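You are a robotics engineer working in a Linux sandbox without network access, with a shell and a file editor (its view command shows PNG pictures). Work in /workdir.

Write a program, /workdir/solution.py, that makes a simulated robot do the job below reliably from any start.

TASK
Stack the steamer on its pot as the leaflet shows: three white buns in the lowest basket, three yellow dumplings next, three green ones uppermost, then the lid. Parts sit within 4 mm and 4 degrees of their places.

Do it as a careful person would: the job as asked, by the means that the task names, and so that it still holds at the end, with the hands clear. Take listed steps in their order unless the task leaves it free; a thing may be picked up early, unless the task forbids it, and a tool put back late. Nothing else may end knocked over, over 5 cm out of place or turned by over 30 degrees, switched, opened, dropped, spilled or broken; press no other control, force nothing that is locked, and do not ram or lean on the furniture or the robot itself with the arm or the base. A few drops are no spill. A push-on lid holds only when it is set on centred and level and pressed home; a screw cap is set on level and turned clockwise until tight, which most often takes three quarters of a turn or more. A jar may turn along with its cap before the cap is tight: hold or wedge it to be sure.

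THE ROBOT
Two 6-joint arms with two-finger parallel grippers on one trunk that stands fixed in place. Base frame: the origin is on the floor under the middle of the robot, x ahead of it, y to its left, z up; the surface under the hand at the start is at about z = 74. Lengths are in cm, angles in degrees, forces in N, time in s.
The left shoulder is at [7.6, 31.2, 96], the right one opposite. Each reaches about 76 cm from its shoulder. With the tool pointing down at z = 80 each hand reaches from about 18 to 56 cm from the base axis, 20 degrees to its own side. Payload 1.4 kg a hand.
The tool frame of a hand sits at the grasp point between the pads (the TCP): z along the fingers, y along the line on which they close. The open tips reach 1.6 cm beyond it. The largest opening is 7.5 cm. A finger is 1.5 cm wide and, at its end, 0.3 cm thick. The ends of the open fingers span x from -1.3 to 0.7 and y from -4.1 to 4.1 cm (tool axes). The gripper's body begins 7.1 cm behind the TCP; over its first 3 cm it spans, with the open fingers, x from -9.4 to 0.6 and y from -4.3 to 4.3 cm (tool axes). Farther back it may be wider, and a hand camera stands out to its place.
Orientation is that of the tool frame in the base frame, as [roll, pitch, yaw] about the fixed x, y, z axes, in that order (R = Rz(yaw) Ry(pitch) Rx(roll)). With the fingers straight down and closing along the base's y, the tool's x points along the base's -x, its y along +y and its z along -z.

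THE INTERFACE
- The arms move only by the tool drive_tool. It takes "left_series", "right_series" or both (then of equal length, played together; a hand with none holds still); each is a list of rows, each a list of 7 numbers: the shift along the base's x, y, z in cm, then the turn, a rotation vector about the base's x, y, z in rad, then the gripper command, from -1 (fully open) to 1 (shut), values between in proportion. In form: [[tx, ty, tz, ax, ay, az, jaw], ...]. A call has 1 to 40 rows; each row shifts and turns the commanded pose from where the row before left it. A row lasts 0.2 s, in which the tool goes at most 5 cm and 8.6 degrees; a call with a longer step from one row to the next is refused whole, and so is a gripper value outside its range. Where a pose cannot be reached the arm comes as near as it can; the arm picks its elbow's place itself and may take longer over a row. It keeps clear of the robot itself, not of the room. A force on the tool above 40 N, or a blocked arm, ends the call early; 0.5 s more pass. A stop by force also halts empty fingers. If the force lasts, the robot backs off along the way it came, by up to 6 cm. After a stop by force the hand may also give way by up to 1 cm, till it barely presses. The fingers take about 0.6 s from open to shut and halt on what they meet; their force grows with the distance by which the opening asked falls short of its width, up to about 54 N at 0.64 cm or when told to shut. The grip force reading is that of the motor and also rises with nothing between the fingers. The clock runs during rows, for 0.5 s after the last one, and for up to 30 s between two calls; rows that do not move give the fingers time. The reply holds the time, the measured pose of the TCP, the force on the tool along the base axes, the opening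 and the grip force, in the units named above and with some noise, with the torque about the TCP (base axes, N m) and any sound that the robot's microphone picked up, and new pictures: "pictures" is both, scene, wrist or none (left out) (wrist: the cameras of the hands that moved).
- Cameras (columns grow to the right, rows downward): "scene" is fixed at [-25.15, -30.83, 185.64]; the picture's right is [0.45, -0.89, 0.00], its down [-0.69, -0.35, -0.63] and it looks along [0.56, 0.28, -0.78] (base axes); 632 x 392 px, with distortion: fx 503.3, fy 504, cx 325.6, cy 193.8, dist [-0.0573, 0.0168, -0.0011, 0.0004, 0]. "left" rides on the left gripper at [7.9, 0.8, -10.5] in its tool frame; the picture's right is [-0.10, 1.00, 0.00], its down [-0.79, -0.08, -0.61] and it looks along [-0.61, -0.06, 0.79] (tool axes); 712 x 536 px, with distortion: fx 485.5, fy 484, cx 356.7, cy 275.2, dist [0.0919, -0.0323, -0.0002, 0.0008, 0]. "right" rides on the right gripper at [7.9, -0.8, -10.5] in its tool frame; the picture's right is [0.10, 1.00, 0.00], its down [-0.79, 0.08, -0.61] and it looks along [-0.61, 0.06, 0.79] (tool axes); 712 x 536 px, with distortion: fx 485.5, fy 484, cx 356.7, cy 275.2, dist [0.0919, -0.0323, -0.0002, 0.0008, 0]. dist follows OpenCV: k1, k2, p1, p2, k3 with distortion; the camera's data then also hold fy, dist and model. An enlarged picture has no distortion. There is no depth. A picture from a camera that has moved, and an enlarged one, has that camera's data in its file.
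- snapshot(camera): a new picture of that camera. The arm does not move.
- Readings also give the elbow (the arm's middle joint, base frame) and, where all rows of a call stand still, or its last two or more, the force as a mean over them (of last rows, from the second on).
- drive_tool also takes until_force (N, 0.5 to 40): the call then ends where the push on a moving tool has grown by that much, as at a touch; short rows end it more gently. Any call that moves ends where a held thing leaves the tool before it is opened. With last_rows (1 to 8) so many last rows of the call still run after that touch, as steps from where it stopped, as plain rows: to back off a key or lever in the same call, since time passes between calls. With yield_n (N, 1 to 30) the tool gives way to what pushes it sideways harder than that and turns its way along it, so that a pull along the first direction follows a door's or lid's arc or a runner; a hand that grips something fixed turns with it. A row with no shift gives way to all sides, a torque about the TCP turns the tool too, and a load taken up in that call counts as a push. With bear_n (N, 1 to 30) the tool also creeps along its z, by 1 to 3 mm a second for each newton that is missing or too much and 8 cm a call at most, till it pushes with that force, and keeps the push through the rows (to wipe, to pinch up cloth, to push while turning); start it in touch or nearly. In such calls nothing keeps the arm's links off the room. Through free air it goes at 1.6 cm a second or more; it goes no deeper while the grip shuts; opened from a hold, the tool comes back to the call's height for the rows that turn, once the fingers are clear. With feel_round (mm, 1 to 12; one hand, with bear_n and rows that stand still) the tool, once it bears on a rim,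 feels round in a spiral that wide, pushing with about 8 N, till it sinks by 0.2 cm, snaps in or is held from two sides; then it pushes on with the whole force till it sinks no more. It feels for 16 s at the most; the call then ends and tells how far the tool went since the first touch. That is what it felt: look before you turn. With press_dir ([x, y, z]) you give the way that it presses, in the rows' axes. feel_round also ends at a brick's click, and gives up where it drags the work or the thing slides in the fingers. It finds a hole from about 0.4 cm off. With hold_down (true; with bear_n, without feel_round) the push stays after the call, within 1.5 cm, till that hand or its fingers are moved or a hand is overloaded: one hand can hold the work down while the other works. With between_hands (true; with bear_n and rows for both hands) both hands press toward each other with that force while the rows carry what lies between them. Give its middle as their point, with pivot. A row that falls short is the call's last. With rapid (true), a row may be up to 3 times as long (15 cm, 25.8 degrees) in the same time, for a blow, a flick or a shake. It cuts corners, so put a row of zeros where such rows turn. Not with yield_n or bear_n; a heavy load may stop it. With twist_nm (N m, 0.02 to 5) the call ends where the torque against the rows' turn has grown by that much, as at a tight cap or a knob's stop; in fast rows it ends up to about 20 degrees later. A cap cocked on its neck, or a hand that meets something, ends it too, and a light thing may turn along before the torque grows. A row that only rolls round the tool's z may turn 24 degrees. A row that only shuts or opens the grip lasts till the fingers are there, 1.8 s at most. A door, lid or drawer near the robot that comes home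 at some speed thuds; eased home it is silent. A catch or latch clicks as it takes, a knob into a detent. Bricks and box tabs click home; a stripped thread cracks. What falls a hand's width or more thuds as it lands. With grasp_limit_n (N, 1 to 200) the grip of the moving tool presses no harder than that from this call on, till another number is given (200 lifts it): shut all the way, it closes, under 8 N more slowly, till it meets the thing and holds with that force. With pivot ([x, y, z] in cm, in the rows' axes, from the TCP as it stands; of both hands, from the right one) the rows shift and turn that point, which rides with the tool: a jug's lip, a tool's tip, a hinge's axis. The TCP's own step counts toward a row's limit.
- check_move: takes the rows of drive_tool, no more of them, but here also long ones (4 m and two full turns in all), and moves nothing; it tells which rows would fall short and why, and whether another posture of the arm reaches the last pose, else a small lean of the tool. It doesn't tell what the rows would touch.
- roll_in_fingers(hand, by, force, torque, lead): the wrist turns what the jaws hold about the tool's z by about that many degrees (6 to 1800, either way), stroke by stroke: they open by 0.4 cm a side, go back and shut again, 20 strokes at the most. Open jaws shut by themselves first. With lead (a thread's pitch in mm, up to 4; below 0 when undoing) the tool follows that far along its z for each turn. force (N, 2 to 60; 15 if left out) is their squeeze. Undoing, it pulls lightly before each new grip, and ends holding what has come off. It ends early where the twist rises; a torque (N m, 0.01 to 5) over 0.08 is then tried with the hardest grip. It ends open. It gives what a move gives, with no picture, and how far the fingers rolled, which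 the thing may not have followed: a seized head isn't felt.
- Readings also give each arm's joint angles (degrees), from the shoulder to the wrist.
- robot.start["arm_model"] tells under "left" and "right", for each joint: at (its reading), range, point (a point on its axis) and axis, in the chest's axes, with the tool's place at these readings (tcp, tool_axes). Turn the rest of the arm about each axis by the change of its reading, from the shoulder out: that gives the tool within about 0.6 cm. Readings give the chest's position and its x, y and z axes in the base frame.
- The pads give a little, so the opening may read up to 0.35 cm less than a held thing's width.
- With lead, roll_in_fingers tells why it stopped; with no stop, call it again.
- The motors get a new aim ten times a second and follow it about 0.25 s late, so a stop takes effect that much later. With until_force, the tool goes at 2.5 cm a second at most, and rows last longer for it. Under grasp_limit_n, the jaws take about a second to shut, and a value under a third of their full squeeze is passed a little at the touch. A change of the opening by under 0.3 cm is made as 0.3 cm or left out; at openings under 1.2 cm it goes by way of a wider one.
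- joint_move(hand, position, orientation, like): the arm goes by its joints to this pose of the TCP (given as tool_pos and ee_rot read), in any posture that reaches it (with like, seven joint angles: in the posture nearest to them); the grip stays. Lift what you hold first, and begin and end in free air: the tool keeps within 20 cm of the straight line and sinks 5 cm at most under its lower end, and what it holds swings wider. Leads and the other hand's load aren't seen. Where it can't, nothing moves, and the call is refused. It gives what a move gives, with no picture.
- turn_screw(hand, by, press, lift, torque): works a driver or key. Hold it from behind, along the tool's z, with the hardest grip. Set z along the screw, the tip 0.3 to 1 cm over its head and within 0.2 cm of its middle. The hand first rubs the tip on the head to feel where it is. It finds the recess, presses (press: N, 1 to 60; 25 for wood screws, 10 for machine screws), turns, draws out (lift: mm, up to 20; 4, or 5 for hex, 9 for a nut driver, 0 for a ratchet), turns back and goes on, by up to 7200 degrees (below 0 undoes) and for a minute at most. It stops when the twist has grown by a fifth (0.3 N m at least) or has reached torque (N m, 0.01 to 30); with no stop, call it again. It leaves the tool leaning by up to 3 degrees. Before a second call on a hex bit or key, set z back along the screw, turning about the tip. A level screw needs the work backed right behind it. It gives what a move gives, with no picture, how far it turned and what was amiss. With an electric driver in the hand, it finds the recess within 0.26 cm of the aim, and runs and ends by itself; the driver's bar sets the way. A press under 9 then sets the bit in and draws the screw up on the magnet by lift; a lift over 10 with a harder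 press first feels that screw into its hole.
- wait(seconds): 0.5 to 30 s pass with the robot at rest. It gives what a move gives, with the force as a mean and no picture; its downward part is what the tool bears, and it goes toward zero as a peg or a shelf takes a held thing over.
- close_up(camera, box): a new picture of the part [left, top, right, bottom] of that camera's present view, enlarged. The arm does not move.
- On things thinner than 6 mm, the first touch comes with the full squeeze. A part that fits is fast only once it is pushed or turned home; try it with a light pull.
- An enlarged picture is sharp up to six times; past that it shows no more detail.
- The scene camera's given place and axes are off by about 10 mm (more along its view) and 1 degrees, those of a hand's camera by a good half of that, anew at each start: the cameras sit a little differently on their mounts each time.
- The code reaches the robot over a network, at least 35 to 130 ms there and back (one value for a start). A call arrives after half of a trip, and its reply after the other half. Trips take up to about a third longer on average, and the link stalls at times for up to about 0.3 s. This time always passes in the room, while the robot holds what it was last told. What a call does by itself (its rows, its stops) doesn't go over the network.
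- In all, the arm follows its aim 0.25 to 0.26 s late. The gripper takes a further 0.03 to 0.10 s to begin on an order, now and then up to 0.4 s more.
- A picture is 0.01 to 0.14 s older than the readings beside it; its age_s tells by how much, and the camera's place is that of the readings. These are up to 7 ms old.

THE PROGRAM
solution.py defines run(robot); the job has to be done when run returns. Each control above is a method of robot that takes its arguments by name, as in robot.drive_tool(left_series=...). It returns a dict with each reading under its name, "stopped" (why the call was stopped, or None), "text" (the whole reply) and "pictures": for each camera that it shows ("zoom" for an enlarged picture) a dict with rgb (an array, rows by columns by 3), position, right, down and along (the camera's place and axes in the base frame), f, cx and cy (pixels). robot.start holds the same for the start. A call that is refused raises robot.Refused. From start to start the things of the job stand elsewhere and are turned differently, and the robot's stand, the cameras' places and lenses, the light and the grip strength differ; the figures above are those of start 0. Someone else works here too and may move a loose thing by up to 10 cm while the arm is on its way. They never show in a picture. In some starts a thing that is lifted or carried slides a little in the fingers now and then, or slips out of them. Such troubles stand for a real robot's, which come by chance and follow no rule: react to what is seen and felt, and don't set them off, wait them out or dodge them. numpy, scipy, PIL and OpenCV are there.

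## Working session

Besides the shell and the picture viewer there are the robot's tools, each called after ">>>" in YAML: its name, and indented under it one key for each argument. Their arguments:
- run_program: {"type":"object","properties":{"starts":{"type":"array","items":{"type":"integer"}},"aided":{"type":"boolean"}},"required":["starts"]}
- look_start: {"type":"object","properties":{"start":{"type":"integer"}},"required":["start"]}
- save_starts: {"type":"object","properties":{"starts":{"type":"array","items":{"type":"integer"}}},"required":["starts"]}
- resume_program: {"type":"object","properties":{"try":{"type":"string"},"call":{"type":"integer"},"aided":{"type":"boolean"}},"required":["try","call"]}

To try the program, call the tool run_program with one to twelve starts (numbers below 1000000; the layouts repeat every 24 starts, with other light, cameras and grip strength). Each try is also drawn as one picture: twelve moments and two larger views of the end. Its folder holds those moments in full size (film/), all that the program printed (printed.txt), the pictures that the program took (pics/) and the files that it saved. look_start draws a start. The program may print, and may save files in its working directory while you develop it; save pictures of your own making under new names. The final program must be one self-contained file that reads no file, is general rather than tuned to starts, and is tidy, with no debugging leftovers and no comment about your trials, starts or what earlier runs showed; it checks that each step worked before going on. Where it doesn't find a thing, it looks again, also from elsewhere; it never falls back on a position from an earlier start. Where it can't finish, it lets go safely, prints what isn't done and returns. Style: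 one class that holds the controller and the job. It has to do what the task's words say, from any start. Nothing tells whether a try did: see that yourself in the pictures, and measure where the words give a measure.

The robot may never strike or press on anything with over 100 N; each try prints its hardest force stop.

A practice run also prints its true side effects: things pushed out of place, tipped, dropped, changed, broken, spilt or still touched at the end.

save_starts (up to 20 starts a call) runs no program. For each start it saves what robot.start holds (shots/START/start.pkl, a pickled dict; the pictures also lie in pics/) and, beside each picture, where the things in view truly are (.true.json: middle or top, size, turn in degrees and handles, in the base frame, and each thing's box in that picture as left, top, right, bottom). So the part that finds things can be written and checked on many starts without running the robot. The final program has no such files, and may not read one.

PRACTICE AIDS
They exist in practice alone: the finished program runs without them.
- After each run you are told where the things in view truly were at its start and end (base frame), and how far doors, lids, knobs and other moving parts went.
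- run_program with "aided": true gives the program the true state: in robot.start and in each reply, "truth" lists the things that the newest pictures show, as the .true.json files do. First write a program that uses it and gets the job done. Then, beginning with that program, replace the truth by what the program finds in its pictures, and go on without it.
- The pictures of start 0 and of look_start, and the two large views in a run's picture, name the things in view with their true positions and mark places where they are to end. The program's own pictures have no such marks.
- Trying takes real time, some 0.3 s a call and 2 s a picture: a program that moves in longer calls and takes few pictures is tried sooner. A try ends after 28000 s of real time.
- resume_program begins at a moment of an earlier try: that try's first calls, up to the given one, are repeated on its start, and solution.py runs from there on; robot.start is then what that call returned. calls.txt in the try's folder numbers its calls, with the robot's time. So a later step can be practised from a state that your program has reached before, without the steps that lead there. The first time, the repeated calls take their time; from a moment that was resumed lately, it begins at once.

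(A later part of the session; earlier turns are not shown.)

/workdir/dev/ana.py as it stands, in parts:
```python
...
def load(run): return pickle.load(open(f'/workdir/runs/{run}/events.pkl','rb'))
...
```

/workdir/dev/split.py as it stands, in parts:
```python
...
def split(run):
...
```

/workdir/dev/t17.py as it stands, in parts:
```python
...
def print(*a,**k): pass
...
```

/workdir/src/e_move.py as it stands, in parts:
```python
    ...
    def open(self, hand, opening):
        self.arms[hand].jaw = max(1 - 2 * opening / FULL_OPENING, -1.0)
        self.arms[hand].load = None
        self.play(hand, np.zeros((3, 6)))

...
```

```bash
cd /workdir/dev; python - <<'E'
import pickle,glob
for d in sorted(glob.glob('/workdir/runs/02[45]_*'))[:16]:
    out=pickle.load(open(d+'/grips.pkl','rb'))
    by={}
    for x in out: by.setdefault(x[0],[]).append(x[1])
    for s,cs in by.items():
        print(d.split('/')[-1],s,len(cs),' '.join('>'.join('%d'%(y[0]*100) for y in c[1:])+'/%.0f'%c[-1][1] for c in cs[-11:]))
E
ls ../runs/026_start0 ../runs/027_start0; cat ../runs/026_start0/printed.txt ../runs/026_start0/dev.log| head -30 | cut -c1-300;  cat ../runs/027_start0/printed.txt  ../runs/027_start0/dev.log| head -30 | cut -c1-300
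```

```text
024_start0 A 24 317>317/0 328>328/0 328>328/0 319>319/1 319>319/1 321>321/1 312>312/1 315>312/0 323>326/1 317>317/0 317>317/1
024_start0 B 24 321>321/0 321>321/0 321>321/0 323>323/0 323>323/0 323>323/0 323>323/0 323>323/0 323>323/0 323>323/0 323>323/0
024_start0 C 24 348>348/0 348>350/1 350>350/1 352>306/4 348>348/1 348>348/1 350>350/0 350>308/4 350>350/1 341>341/1 343>343/1
024_start11 A 24 318>304/2 315>315/1 318>318/0 318>318/1 318>318/0 322>318/0 322>322/0 322>322/0 315>315/1 315>315/1 318>304/1
024_start11 B 24 333>325/0 325>325/0 322>322/0 322>322/1 322>322/0 322>322/1 322>322/0 325>325/1 325>325/0 325>325/0 329>329/0
024_start11 C 24 343>343/2 346>346/1 346>346/1 336>322/2 343>343/1 311>308/4 350>350/1 336>325/2 318>287/5 329>329/1 318>245/3
024_start17 A 24 319>319/0 319>319/0 310>310/1 312>312/0 312>312/0 315>315/1 315>315/1 317>317/0 317>317/1 317>317/1 319>319/0
024_start17 B 24 323>323/0 323>323/0 323>323/0 323>323/0 323>323/0 323>323/0 323>323/0 323>323/0 323>323/0 323>323/0 323>323/0
024_start17 C 24 308>308/3 330>330/1 301>301/3 299>301/4 317>317/2 312>310/2 301>301/4 301>301/4 319>315/2 330>330/2 315>315/3
024_start8 A 24 328>328/2 326>322/2 319>295/5 326>322/2 329>320/0 313>313/1 317>315/1 317>317/0 302>304/1 317>317/1 322>302/1
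024_start8 B 24 326>326/0 326>326/0 326>326/0 326>326/0 326>326/0 326>326/0 326>326/0 326>326/0 326>326/0 326>326/0 326>326/0
024_start8 C 24 317>317/1 319>319/1 320>320/1 311>311/1 295>290/3 320>320/1 313>313/2 315>315/1 317>317/1 319>319/1 320>320/0
025_start0 D 36 341>341/0 341>341/0 341>341/0 341>341/0 341>341/0 341>341/0 341>341/0 341>341/0 341>341/0 341>341/0 341>341/0
025_start0 E 36 343>345/1 345>345/1 348>312/2 343>343/1 345>345/1 348>348/1 317>317/2 317>317/3 317>317/3 348>348/1 315>312/3
025_start0 F 36 376>312>312/3 372>334>334/1 374>299>297/5 376>339>339/1 378>308>306/4 374>337>337/0 376>339>339/1 378>341>341/1 381>341>341/1 372>332>332/1 374>301>299/4
025_start1 G 36 374>332>332/0 374>332>332/0 374>332>332/0 374>332>332/0 374>332>332/0 374>332>332/0 374>332>332/0 374>332>332/0 374>332>332/0 374>332>332/0 374>332>332/0
025_start1 H 36 343>343/0 343>343/0 343>343/0 343>343/0 343>343/0 343>343/0 343>343/0 326>326/1 345>345/0 345>345/0 345>345/0
025_start1 I 36 345>345/1 348>348/1 348>348/1 323>323/2 343>343/1 345>345/0 348>348/0 321>321/2 343>343/1 345>345/1 345>345/1
025_start10 G 36 374>337>337/0 374>337>337/0 374>337>337/0 374>337>337/0 374>337>337/0 374>337>337/0 374>337>337/0 374>337>337/0 374>337>337/0 374>337>337/0 374>337>337/0
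025_start10 H 36 344>344/0 326>326/1 348>348/0 348>348/0 348>348/0 326>326/0 348>348/0 348>348/0 348>348/0 348>348/0 348>348/0
025_start10 I 36 348>348/1 348>348/1 348>348/1 351>351/1 340>340/1 344>344/1 348>348/1 348>348/1 348>348/1 351>351/0 351>351/1
025_start12 G 36 366>336>336/0 366>336>336/0 366>336>336/0 366>336>336/0 366>336>336/0 366>336>336/0 366>336>336/0 366>336>336/0 366>336>336/0 366>336>336/0 366>336>336/0
025_start12 H 36 346>346/0 346>346/0 326>326/1 330>328/0 322>330/0 326>326/0 346>346/0 328>326/0 330>328/0 323>350/0 325>325/1
025_start12 I 36 347>349/1 314>314/3 306>306/4 307>307/4 322>322/2 304>306/4 346>346/1 347>347/1 349>349/1 320>307/4 323>323/3
025_start2 G 36 374>337>337/1 367>330>330/2 370>330>330/2 370>333>333/1 372>336>336/2 365>330>330/1 370>328>328/2 367>321>321/3 370>330>330/2 370>326>326/2 367>308>339/0
025_start2 H 36 323>329/4 322>337/0 346>346/0 346>346/0 346>346/0 346>346/0 328>328/1 347>347/0 347>347/0 347>347/0 347>347/0
025_start2 I 36 321>321/1 308>307/2 319>319/2 330>330/1 308>307/2 328>328/1 321>321/1 308>307/2 319>319/2 322>322/1 309>307/2
025_start3 D 36 338>338/0 338>338/0 338>338/0 338>338/0 338>338/0 338>338/0 338>338/0 338>338/0 338>338/0 338>338/0 338>338/0
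025_start3 E 36 347>347/1 350>350/0 350>350/1 353>353/1 353>307/4 350>350/0 350>350/1 344>344/1 344>344/1 347>347/1 347>347/1
025_start3 F 36 375>338>338/1 378>341>341/1 372>332>332/2 372>335>335/2 375>338>338/1 378>341>341/1 369>332>332/1 372>335>335/2 375>338>338/1 378>341>341/1 372>332>332/2
025_start4 G 5 370>320>320/2 370>333>333/1 371>334>334/1 374>334>336/1 366>259>333/0
025_start4 H 36 323>323/1 342>342/0 325>323/0 344>344/0 344>344/0 344>344/0 344>344/0 344>344/0 344>344/0 326>325/1 346>346/0
025_start4 I 36 346>346/1 347>347/1 347>347/1 323>323/2 346>346/1 346>346/1 347>347/0 349>349/0 350>333/9 347>347/1 349>349/0
025_start5 G 36 370>337>337/0 370>337>337/0 370>337>337/0 370>337>337/0 370>337>337/0 370>337>337/0 370>337>337/0 370>337>337/0 370>337>337/0 370>337>337/0 370>337>337/0
025_start5 H 36 323>323/1 327>323/0 346>346/0 327>327/0 327>327/0 327>327/0 346>346/0 346>346/0 327>327/0 346>346/0 330>327/0
025_start5 I 36 320>320/1 300>300/3 323>323/1 323>323/1 327>327/1 320>320/2 320>320/1 323>323/1 323>323/1 317>317/2 320>320/0
025_start6 D 36 338>338/0 338>338/0 338>338/0 338>338/0 338>338/0 338>338/0 338>338/0 338>338/0 338>338/0 338>338/0 338>338/0
025_start6 E 36 317>317/1 320>320/1 320>320/0 312>312/1 315>315/1 317>317/1 320>320/1 320>320/1 312>312/1 315>317/0 317>317/1
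025_start6 F 25 372>322>322/3 372>335>335/1 377>338>338/1 377>348>348/1 380>341>341/1 372>343>343/1 372>335>335/1 374>338>338/1 377>341>341/1 380>343>343/0 372>291>265/5
025_start7 G 36 370>333>333/1 373>337>337/1 366>317>317/2 370>323>327/2 366>337>337/0 370>337>337/0 370>337>337/0 370>337>337/0 370>337>337/0 370>337>337/0 370>337>337/0
025_start7 H 1 350>264/12
025_start7 I 36 317>317/2 320>320/2 320>320/1 323>323/1 317>317/2 320>320/1 320>320/1 323>323/1 323>323/1 317>317/2 320>320/1
025_start8 D 36 344>344/0 344>344/0 344>344/0 344>344/0 344>344/0 342>342/0 342>342/0 340>340/0 340>340/0 340>340/0 340>340/0
025_start8 E 36 320>320/0 322>322/1 313>313/1 317>317/1 328>293/3 324>324/0 317>317/1 319>319/0 306>295/3 317>317/0 319>319/1
025_start8 F 36 374>337>335/1 376>304>301/4 371>333>333/2 373>335>335/1 374>304>302/4 373>335>335/1 374>337>337/2 376>338>338/1 378>340>340/1 380>340>340/1 371>335>335/1
025_start9 G 36 370>340>340/0 370>332>332/0 372>332>332/0 372>332>332/0 372>334>334/0 374>334>334/0 374>334>334/0 374>334>334/0 374>336>336/0 365>336>336/0 365>336>336/0
025_start9 H 36 328>328/1 319>323/2 342>342/0 342>342/0 342>342/0 342>342/0 342>342/0 342>342/0 342>342/0 342>342/0 323>323/1
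025_start9 I 35 313>315/3 304>304/4 309>311/2 340>340/0 315>315/2 330>330/1 313>315/2 307>307/3 330>330/1 340>340/1 286>258/4
../runs/026_start0:
calls.txt
film
film.png
printed.txt
solution.py

../runs/027_start0:
calls.txt
film
film.png
pics
printed.txt
solution.py
4.09/0.0|4.09/0.1(1.0)  
3.41/0.8|3.41/0.0(1.9)!  3.41/0.7|3.41/0.1(1.1)  3.41/0.8|3.41/0.1(1.2)  4.11/0.1|4.09/0.2(1.3)  4.11/0.1|4.09/0.0(1.1)  
3.26/1.5|3.41/0.1(1.5)!  3.26/1.1|3.41/0.0(1.1)  3.26/1.2|3.41/0.0(1.1)  4.16/0.0|4.09/0.1(1.4)  4.16/0.0|4.09/0.1(1.1)  
3.39/0.5|3.41/0.1(1.5)!  3.39/0.8|3.41/0.2(1.1)  3.39/0.7|3.41/0.2(1.2)  4.18/0.0|4.09/0.1(1.3)  4.18/0.0|4.09/0.1(1.1)  
3.39/0.7|3.41/0.0(1.7)!  3.39/0.4|3.41/0.0(1.1)  3.39/1.3|3.41/0.0(1.1)  4.18/0.2|4.09/0.0(0.9)  4.18/0.0|4.09/0.0(1.1)  
3.41/1.0|3.41/0.0(1.7)!  3.41/0.7|3.41/0.0(1.2)  3.41/0.4|3.41/0.1(1.1)  4.11/0.1|4.09/0.1(1.3)  4.11/0.1|4.09/0.0(1.1)  
3.43/0.1|3.41/0.1(1.6)!  3.43/0.1|3.41/0.1(1.2)  3.43/0.0|3.41/0.0(1.1)  4.14/0.0|4.09/0.1(0.8)  4.14/0.1|4.09/0.1(1.1)  
3.43/0.1|3.41/0.1(1.4)  3.43/0.1|3.41/0.0(1.1)  3.43/0.0|3.41/0.0(1.1)  4.14/0.0|4.09/0.0(1.3)  4.14/0.0|4.09/0.1(1.1)  
3.43/0.0|3.41/0.1(1.4)  3.43/0.0|3.41/0.1(1.1)  3.43/0.1|3.41/0.1(1.1)  4.14/0.0|4.09/0.0(1.4)  4.14/0.0|4.09/0.0(1.1)  
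3.43/0.0|3.41/0.0(0.8)  3.43/0.0|3.41/0.1(1.1)  3.43/0.0|3.41/0.1(1.2)  4.14/0.0|4.09/0.1(1.3)  4.14/0.1|4.09/0.1(1.2)  
3.43/0.0|3.41/0.0(1.3)  3.43/0.1|3.41/0.1(1.1)  3.43/0.1|3.41/0.1(1.1)  4.14/0.1|4.09/0.1(1.3)  4.14/0.2|4.09/0.1(1.1)  
3.43/0.0|3.41/0.0(1.4)  3.43/0.0|3.41/0.1(1.1)  3.43/0.1|3.41/0.0(1.2)  4.14/0.1|4.09/0.0(1.3)  4.14/0.1|4.09/0.0(1.1)  
3.43/0.1|3.41/0.0(1.4)  3.43/0.1|3.41/0.0(1.1)  3.43/0.2|3.41/0.0(1.1)  4.14/0.0|4.09/0.1(1.3)  4.14/0.0|4.09/0.0(1.2)  
3.43/0.0|3.41/0.1(1.3)  3.43/0.1|3.41/0.1(1.1)  3.43/0.1|3.41/0.0(1.1)  4.14/0.0|4.09/0.1(1.3)  4.14/0.1|4.09/0.0(1.2)  
3.43/0.0|3.41/0.1(1.3)  3.43/0.1|3.41/0.0(1.1)  3.43/0.0|3.41/0.2(1.1)  4.14/0.0|4.09/0.2(0.9)  4.14/0.0|4.09/0.0(1.1)  
[58.45, 29.24, 78.71]
4.09/0.1(1.2) dz1.93 t0  3.41/1.0(1.2) dz1.93 t0  3.41/0.7(0.8) dz1.93 t0  3.41/1.2(2.4) dz2.00 t2  3.41/0.9(2.5) dz1.86 t1  
4.11/0.3(1.2) dz3.60 t0  0.00/6.6(3.0) dz3.75 t0  0.00/6.6(0.9) dz3.75 t0  0.00/6.7(2.4) dz4.99 t0  0.00/5.9(2.4) dz3.74 t0  
4.14/0.0(1.7) dz3.84 t0  0.00/25.5(3.2) dz3.84 t0  0.00/25.7(0.8) dz3.84 t0  0.00/25.3(2.4) dz4.77 t0  0.00/25.8(2.5) dz3.76 t0  
4.16/0.0(1.6) dz3.83 t0  0.00/21.5(3.3) dz3.83 t0  0.00/21.4(0.8) dz3.83 t0  0.00/21.2(2.4) dz4.78 t0  0.00/21.6(2.4) dz3.74 t0  
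4.11/0.1(1.5) dz3.86 t0  0.00/7.1(3.2) dz3.86 t0  0.00/7.3(0.8) dz3.86 t0  0.00/7.1(2.4) dz4.79 t0  0.00/6.7(2.5) dz3.76 t0  
4.20/0.1(1.4) dz3.86 t0  0.00/0.0(3.0) dz3.86 t0  0.00/0.0(0.9) dz3.86 t0  0.00/0.0(2.4) dz4.85 t0  0.00/0.1(2.4) dz3.76 t0  
4.18/0.0(1.1) dz3.73 t0  0.00/0.2(3.2) dz3.75 t0  0.00/0.1(0.8) dz3.75 t0  0.00/0.1(2.5) dz4.85 t0  0.00/0.0(2.4) dz3.74 t0  
4.18/0.1(1.7) dz3.85 t0  0.00/0.0(3.0) dz3.85 t0  0.00/0.1(0.8) dz3.85 t0  0.00/0.0(2.4) dz4.96 t0  0.00/0.1(2.5) dz3.75 t0  
4.20/0.1(1.0) dz3.70 t0  0.00/10.8(3.2) dz3.75 t0  0.00/10.6(0.8) dz3.75 t0  0.00/10.7(2.5) dz4.74 t0  0.00/10.8(2.4) dz3.75 t0  
4.18/0.0(1.6) dz3.85 t0  0.00/15.4(3.2) dz3.85 t0  0.00/15.3(0.9) dz3.85 t0  0.00/15.3(2.4) dz4.74 t0  0.00/16.0(2.4) dz3.78 t0  
4.18/0.0(1.3) dz3.66 t0  0.00/0.2(3.2) dz3.77 t0  0.00/0.1(0.8) dz3.77 t0  0.00/0.1(2.4) dz5.05 t0  0.00/0.0(2.4) dz3.74 t0  
4.16/0.0(1.5) dz3.85 t0  0.00/20.1(3.2) dz3.85 t0  0.00/20.1(0.8) dz3.85 t0  0.00/20.0(2.5) dz4.66 t0  0.00/20.5(2.4) dz3.76 t0  
4.18/0.1(1.4) dz3.83 t0  0.00/17.6(3.2) dz3.83 t0  0.00/16.3(0.9) dz3.83 t0  0.00/16.7(2.4) dz4.84 t0  0.00/16.6(2.4) dz3.75 t0  
4.18/0.1(1.7) dz3.84 t0  0.00/0.0(3.0) dz3.84 t0  0.00/0.0(0.8) dz3.84 t0  0.00/0.0(2.4) dz5.07 t0  0.00/0.2(2.5) dz3.78 t0  
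4.18/0.0(1.4) dz3.88 t0  0.00/12.8(3.2) dz3.87 t0  0.00/12.9(0.9) dz3.87 t0  0.00/12.6(2.4) dz4.78 t0  0.00/12.6(2.4) dz3.73 t0  
4.18/0.0(1.7) dz3.84 t0  0.00/16.3(3.2) dz3.84 t0  0.00/16.2(0.8) dz3.84 t0  0.00/15.9(2.4) dz4.92 t0  0.00/16.4(2.4) dz3.74 t0  
4.18/0.0(1.5) dz3.84 t0  0.00/12.7(3.2) dz3.84 t0  0.00/12.6(0.8) dz3.84 t0  0.00/12.2(2.5) dz5.09 t0  0.00/11.9(2.4) dz3.74 t0  
4.11/0.0(1.5) dz3.86 t0  0.00/29.3(3.2) dz3.85 t0  0.00/28.3(0.8) dz3.85 t0  0.00/28.7(2.4) dz4.90 t0  0.00/28.9(2.5) dz3.75 t0  
4.18/0.1(1.0) dz3.74 t0  0.00/0.0(3.2) dz3.76 t0  0.00/0.1(0.8) dz3.76 t0  0.00/0.0(2.5) dz4.70 t0  0.00/0.0(2.4) dz3.74 t0  
4.09/0.1(1.5) dz3.84 t0  0.00/32.1(3.0) dz3.84 t0  0.00/32.0(0.8) dz3.84 t0  0.00/31.5(2.7) dz4.93 t0  0.00/32.5(2.4) dz3.70 t0  
4.14/0.1(1.6) dz3.80 t0  0.00/25.0(3.2) dz3.80 t0  0.00/24.6(0.9) dz3.80 t0  0.00/25.3(2.4) dz4.78 t0  0.00/24.8(2.4) dz3.70 t0  
4.16/0.0(1.7) dz3.82 t0  0.00/0.5(3.2) dz3.81 t0  0.00/0.8(0.8) dz3.81 t0  0.00/0.4(2.4) dz4.69 t0  0.00/0.4(2.4) dz3.66 t0  
4.11/0.1(1.5) dz3.76 t0  0.00/27.6(3.2) dz3.76 t0  0.00/27.1(0.8) dz3.76 t0  0.00/27.2(2.5) dz4.83 t0  0.00/27.5(2.4) dz3.66 t0  
4.18/0.0(1.6) dz3.74 t0  0.00/17.4(3.2) dz3.73 t0  0.00/16.8(0.9) dz3.73 t0  0.00/17.2(2.4) dz4.82 t0  0.00/17.6(2.5) dz3.63 t0  cat: ../runs/026_start0/dev.log: No such file or directory
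cat: ../runs/027_start0/dev.log: No such file or directory
```

```bash
cd /workdir/dev; python - <<'E'
import pickle,glob
for d in sorted(glob.glob('/workdir/runs/02[45]_*'))[:16]:
    out=pickle.load(open(d+'/grips.pkl','rb'))
    by={}
    for x in out: by.setdefault(x[0],[]).append(x[1])
    for s,cs in by.items():
        if s in 'ABDGH': print(d.split('/')[-1],s,' '.join('%d/%.1f'%(c[-1][0]*100,c[-1][1]) for c in cs[:22]))
E
grep -n "strategy ==" ../runs/024_start0/solution.py; sed -n '/^def EXPERIMENT/,$p' ../runs/024_start0/solution.py | head -40
```

```text
024_start0 A 317/3.2 315/2.9 330/1.6 317/0.7 317/0.5 319/0.4 319/0.2 319/0.2 321/0.1 321/1.4 323/0.5 315/0.7 317/0.3 317/0.2 328/0.0 328/0.1 319/0.6 319/1.1 321/1.1 312/0.9 312/0.2 326/0.7
024_start0 B 321/2.2 308/3.6 321/2.6 310/3.5 323/1.9 312/2.9 319/2.9 323/3.0 312/3.0 317/2.9 321/2.6 319/0.6 319/0.6 321/0.5 321/0.4 321/0.0 323/0.2 323/0.1 323/0.2 323/0.1 323/0.1 323/0.0
024_start11 A 315/2.0 315/3.1 311/3.1 308/3.0 315/2.6 311/2.8 318/0.1 304/1.0 315/0.6 315/0.3 304/1.0 315/0.8 318/0.5 304/1.6 315/0.9 318/0.0 318/1.1 318/0.4 318/0.1 322/0.3 322/0.4 315/0.8
024_start11 B 308/3.8 308/2.8 304/3.9 318/2.1 311/3.1 311/3.5 304/3.7 315/0.0 318/0.3 318/0.5 318/0.4 318/0.8 322/0.3 325/0.1 325/0.1 322/0.2 322/0.7 322/0.3 322/0.8 322/0.5 325/0.8 325/0.2
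024_start17 A 317/0.1 319/0.6 319/0.3 319/0.4 304/0.8 323/0.3 315/1.2 315/0.2 317/0.5 317/0.1 319/0.7 319/0.0 319/0.6 319/0.3 319/0.2 310/0.8 312/0.3 312/0.3 315/0.9 315/0.8 317/0.4 317/0.6
024_start17 B 321/1.9 306/4.7 297/5.4 315/3.8 304/4.4 304/4.5 321/0.4 321/0.2 323/0.2 323/0.4 323/0.3 323/0.2 323/0.2 323/0.0 323/0.0 323/0.1 323/0.0 323/0.0 323/0.0 323/0.0 323/0.1 323/0.0
024_start8 A 310/3.9 317/2.6 313/3.1 320/2.1 319/2.6 317/2.9 313/3.7 320/3.1 319/2.0 322/2.6 306/3.5 333/1.5 320/2.2 328/2.3 322/1.9 295/5.0 322/2.4 320/0.1 313/1.0 315/0.7 317/0.2 304/1.0
024_start8 B 311/3.4 313/2.8 310/3.9 304/4.5 310/3.7 302/4.5 317/3.3 320/2.2 304/4.5 302/4.7 326/0.1 326/0.0 326/0.0 326/0.3 326/0.1 326/0.1 326/0.1 326/0.1 326/0.1 326/0.0 326/0.0 326/0.0
025_start0 D 341/0.6 323/1.8 323/1.8 326/1.5 337/1.2 339/0.5 341/1.0 341/0.7 326/1.4 337/1.1 339/0.7 341/1.0 341/0.0 341/0.1 341/0.0 341/0.1 341/0.0 341/0.1 341/0.0 341/0.1 341/0.0 341/0.0
025_start1 G 332/0.0 332/0.0 332/0.0 332/0.0 332/0.1 332/0.0 332/0.1 332/0.1 332/0.4 332/0.1 332/0.0 332/0.0 332/0.0 332/0.1 332/0.1 332/0.0 332/0.0 332/0.1 332/0.1 332/0.0 332/0.0 332/0.1
025_start1 H 343/0.5 341/0.2 341/0.1 341/0.1 323/0.4 323/0.9 343/0.0 343/0.0 343/0.1 343/0.0 326/0.6 345/0.0 326/0.8 345/0.0 345/0.0 345/0.1 345/0.0 345/0.1 345/0.0 328/0.2 326/3.5 343/0.0
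025_start10 G 322/1.3 333/0.6 337/0.7 337/0.8 333/0.0 333/0.1 333/0.0 333/0.0 333/0.0 333/0.0 333/0.1 333/0.1 337/0.0 337/0.2 337/0.1 337/0.1 337/0.1 337/0.1 337/0.0 337/0.1 337/0.0 337/0.1
025_start10 H 348/0.1 344/0.8 344/0.2 344/0.0 344/0.0 344/0.1 344/0.0 344/0.1 344/0.1 344/0.0 344/0.1 344/0.0 344/0.1 344/0.1 344/0.0 344/0.1 344/0.1 344/0.1 344/0.0 344/0.0 344/0.1 344/0.1
025_start12 G 330/1.7 330/1.9 323/2.1 338/1.4 333/0.5 333/0.3 333/0.6 334/0.2 334/0.7 334/0.7 334/0.4 336/0.2 336/0.0 336/0.4 336/0.1 336/0.1 336/0.1 336/0.1 336/0.1 336/0.1 336/0.2 336/0.1
025_start12 H 338/0.1 323/1.8 342/0.0 342/0.0 342/0.0 342/0.1 342/0.1 342/0.1 342/0.1 342/0.1 342/0.2 344/0.0 344/0.0 323/0.6 344/0.0 344/0.1 344/0.1 344/0.1 323/0.1 325/0.3 346/0.0 326/0.1
025_start2 G 328/1.8 321/2.4 335/1.6 337/1.1 319/2.7 328/1.6 330/1.4 333/2.0 336/1.0 330/1.7 330/2.0 335/1.2 336/1.3 330/1.7 326/2.0 330/1.9 330/1.6 328/1.8 330/1.7 330/1.9 335/1.8 336/1.2
025_start2 H 332/1.8 343/1.0 344/0.7 339/0.1 330/0.4 342/0.3 323/1.0 323/0.5 344/0.0 344/0.0 325/0.8 328/1.2 347/0.0 347/0.0 328/0.4 344/0.0 328/0.7 350/0.1 323/1.1 323/0.2 344/0.1 326/0.6
025_start3 D 341/1.5 325/2.0 338/1.6 341/0.8 338/0.0 338/0.1 338/0.1 338/0.1 338/0.0 338/0.1 338/0.1 338/0.1 338/0.1 338/0.0 338/0.1 338/0.1 338/0.0 338/0.1 338/0.0 338/0.0 338/0.0 338/0.1
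025_start4 G 320/1.7 333/1.1 334/1.2 336/0.8 333/0.0
025_start4 H 342/0.9 346/0.8 346/1.1 347/0.7 349/0.2 315/2.3 346/1.1 347/0.4 349/1.0 350/1.1 342/1.1 344/1.1 346/1.4 347/0.8 347/0.7 334/0.5 346/0.1 346/0.1 326/1.0 328/0.6 330/0.3 328/4.1
025_start5 G 337/0.8 330/0.2 333/0.4 333/0.8 333/0.1 337/0.4 337/0.4 337/0.4 337/0.3 337/0.3 337/0.0 337/0.1 337/0.0 337/0.1 337/0.0 337/0.1 337/0.0 337/0.0 337/0.0 337/0.2 337/0.1 337/0.0
025_start5 H 337/0.1 327/0.3 327/0.3 350/0.1 323/0.3 323/0.3 343/0.0 323/0.2 323/0.3 343/0.0 343/0.1 327/0.8 346/0.1 346/0.0 327/0.3 327/0.0 323/1.7 343/0.1 343/0.1 323/0.4 323/0.6 323/0.2
025_start6 D 325/1.7 338/1.4 330/2.0 338/0.1 338/0.1 338/0.0 338/0.0 338/0.1 338/0.1 338/0.1 338/0.1 338/0.0 338/0.0 338/0.1 338/0.0 338/0.0 338/0.1 338/0.1 338/0.1 338/0.0 338/0.1 338/0.0
025_start7 G 317/1.9 323/2.2 333/1.0 320/2.2 327/1.8 327/1.9 327/1.7 327/1.4 317/1.9 323/1.4 323/1.5 323/1.8 320/1.9 327/1.5 327/1.5 320/2.2 327/1.5 317/2.5 323/1.9 317/2.2 323/1.7 323/1.5
025_start7 H 264/11.9
025_start8 D 340/0.1 340/0.6 338/0.1 338/0.0 338/0.0 338/0.1 338/0.1 338/0.0 338/0.1 338/0.0 338/0.0 338/0.1 338/0.0 337/0.1 337/0.1 337/0.1 337/0.0 337/0.2 337/0.0 337/0.0 337/0.1 335/0.2
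025_start9 G 330/1.7 325/1.6 336/1.2 323/2.1 336/1.7 338/0.3 336/0.4 336/0.1 336/0.7 336/0.5 338/0.0 338/0.4 338/1.0 340/0.2 340/0.4 340/0.5 340/0.0 340/0.1 340/0.2 340/0.1 340/0.1 340/0.0
025_start9 H 332/4.1 344/0.0 344/0.1 344/0.1 325/0.0 346/0.1 346/0.1 346/0.0 346/0.0 346/0.0 346/0.0 346/0.1 346/0.0 346/0.1 346/0.0 346/0.1 346/0.0 346/0.1 346/0.0 346/0.2 346/0.0 325/0.2
1851:            if strategy == 'A': c += [go(3.2, grasp_limit_n=2), go(3.2, wiggle)]
1852:            if strategy == 'B': c += [go(3.2, wiggle), go(3.2, wiggle)]
1853:            if strategy == 'C': c += [go(0, grasp_limit_n=1), go(0, wiggle)]
def EXPERIMENT(S):
    S.lay_out(); S.survey(); R = S.robot; out = []
    for strategy, thing in zip('ABC', sorted(S.of_kind('shumai'), key=lambda t: -S.place(t)[1])):
        best = None
        for hand in HANDS:
            grips = body_grip('shumai', np.arange(0, 360, 6.0), 45, 0)
            m = S.rate(hand, S.pose(thing) @ grips, 5.5, LIFT, thing)
            if best is None or m.max() > best[0]: best = m.max(), hand, grips[m.argmax()]
        _, hand, grip = best
        goal = lambda h: S.over(hand, S.pose(thing) @ grip, h)
        S.open(hand, 5.5); S.travel(hand, S.reach(hand, goal(LIFT))); S.look(hand); S.settle(hand, goal(LIFT), ROUGH, tries=3)
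        S.slide(hand, goal(0.9)); S.look(hand); S.settle(hand, goal(0), GRASPING, hovering=True); S.settle(hand, goal(0), GRASPING)
        def go(w, rows=((0, 0, 0),), **k):
            r = R.drive_tool(**{hand + '_series': [[*d, 0, 0, 0, max(1 - 2 * w / 7.5, -1)] for d in rows]}, **k)
            go.r = r
            return (r[hand + '_gripper_width'], r[hand + '_grip_force'], bool(r['stopped']), r['clock'])
        wiggle = [(0, 0, 0.02), (0, 0, -0.02)] * 2
        for i in range(24):
            c = [go(4.15, grasp_limit_n=200)]
            if strategy == 'A': c += [go(3.2, grasp_limit_n=2), go(3.2, wiggle)]
            if strategy == 'B': c += [go(3.2, wiggle), go(3.2, wiggle)]
            if strategy == 'C': c += [go(0, grasp_limit_n=1), go(0, wiggle)]
            out.append((strategy, c))
            if min(x[0] for x in c) < 2.6: break
        go(5.5, grasp_limit_n=200); S.take_in(go.r); S.realign(hand, go.r)
        S.arms[hand].retreat = LIFT; S.withdraw(hand)
    pickle.dump(out, open('grips.pkl', 'wb'))
```

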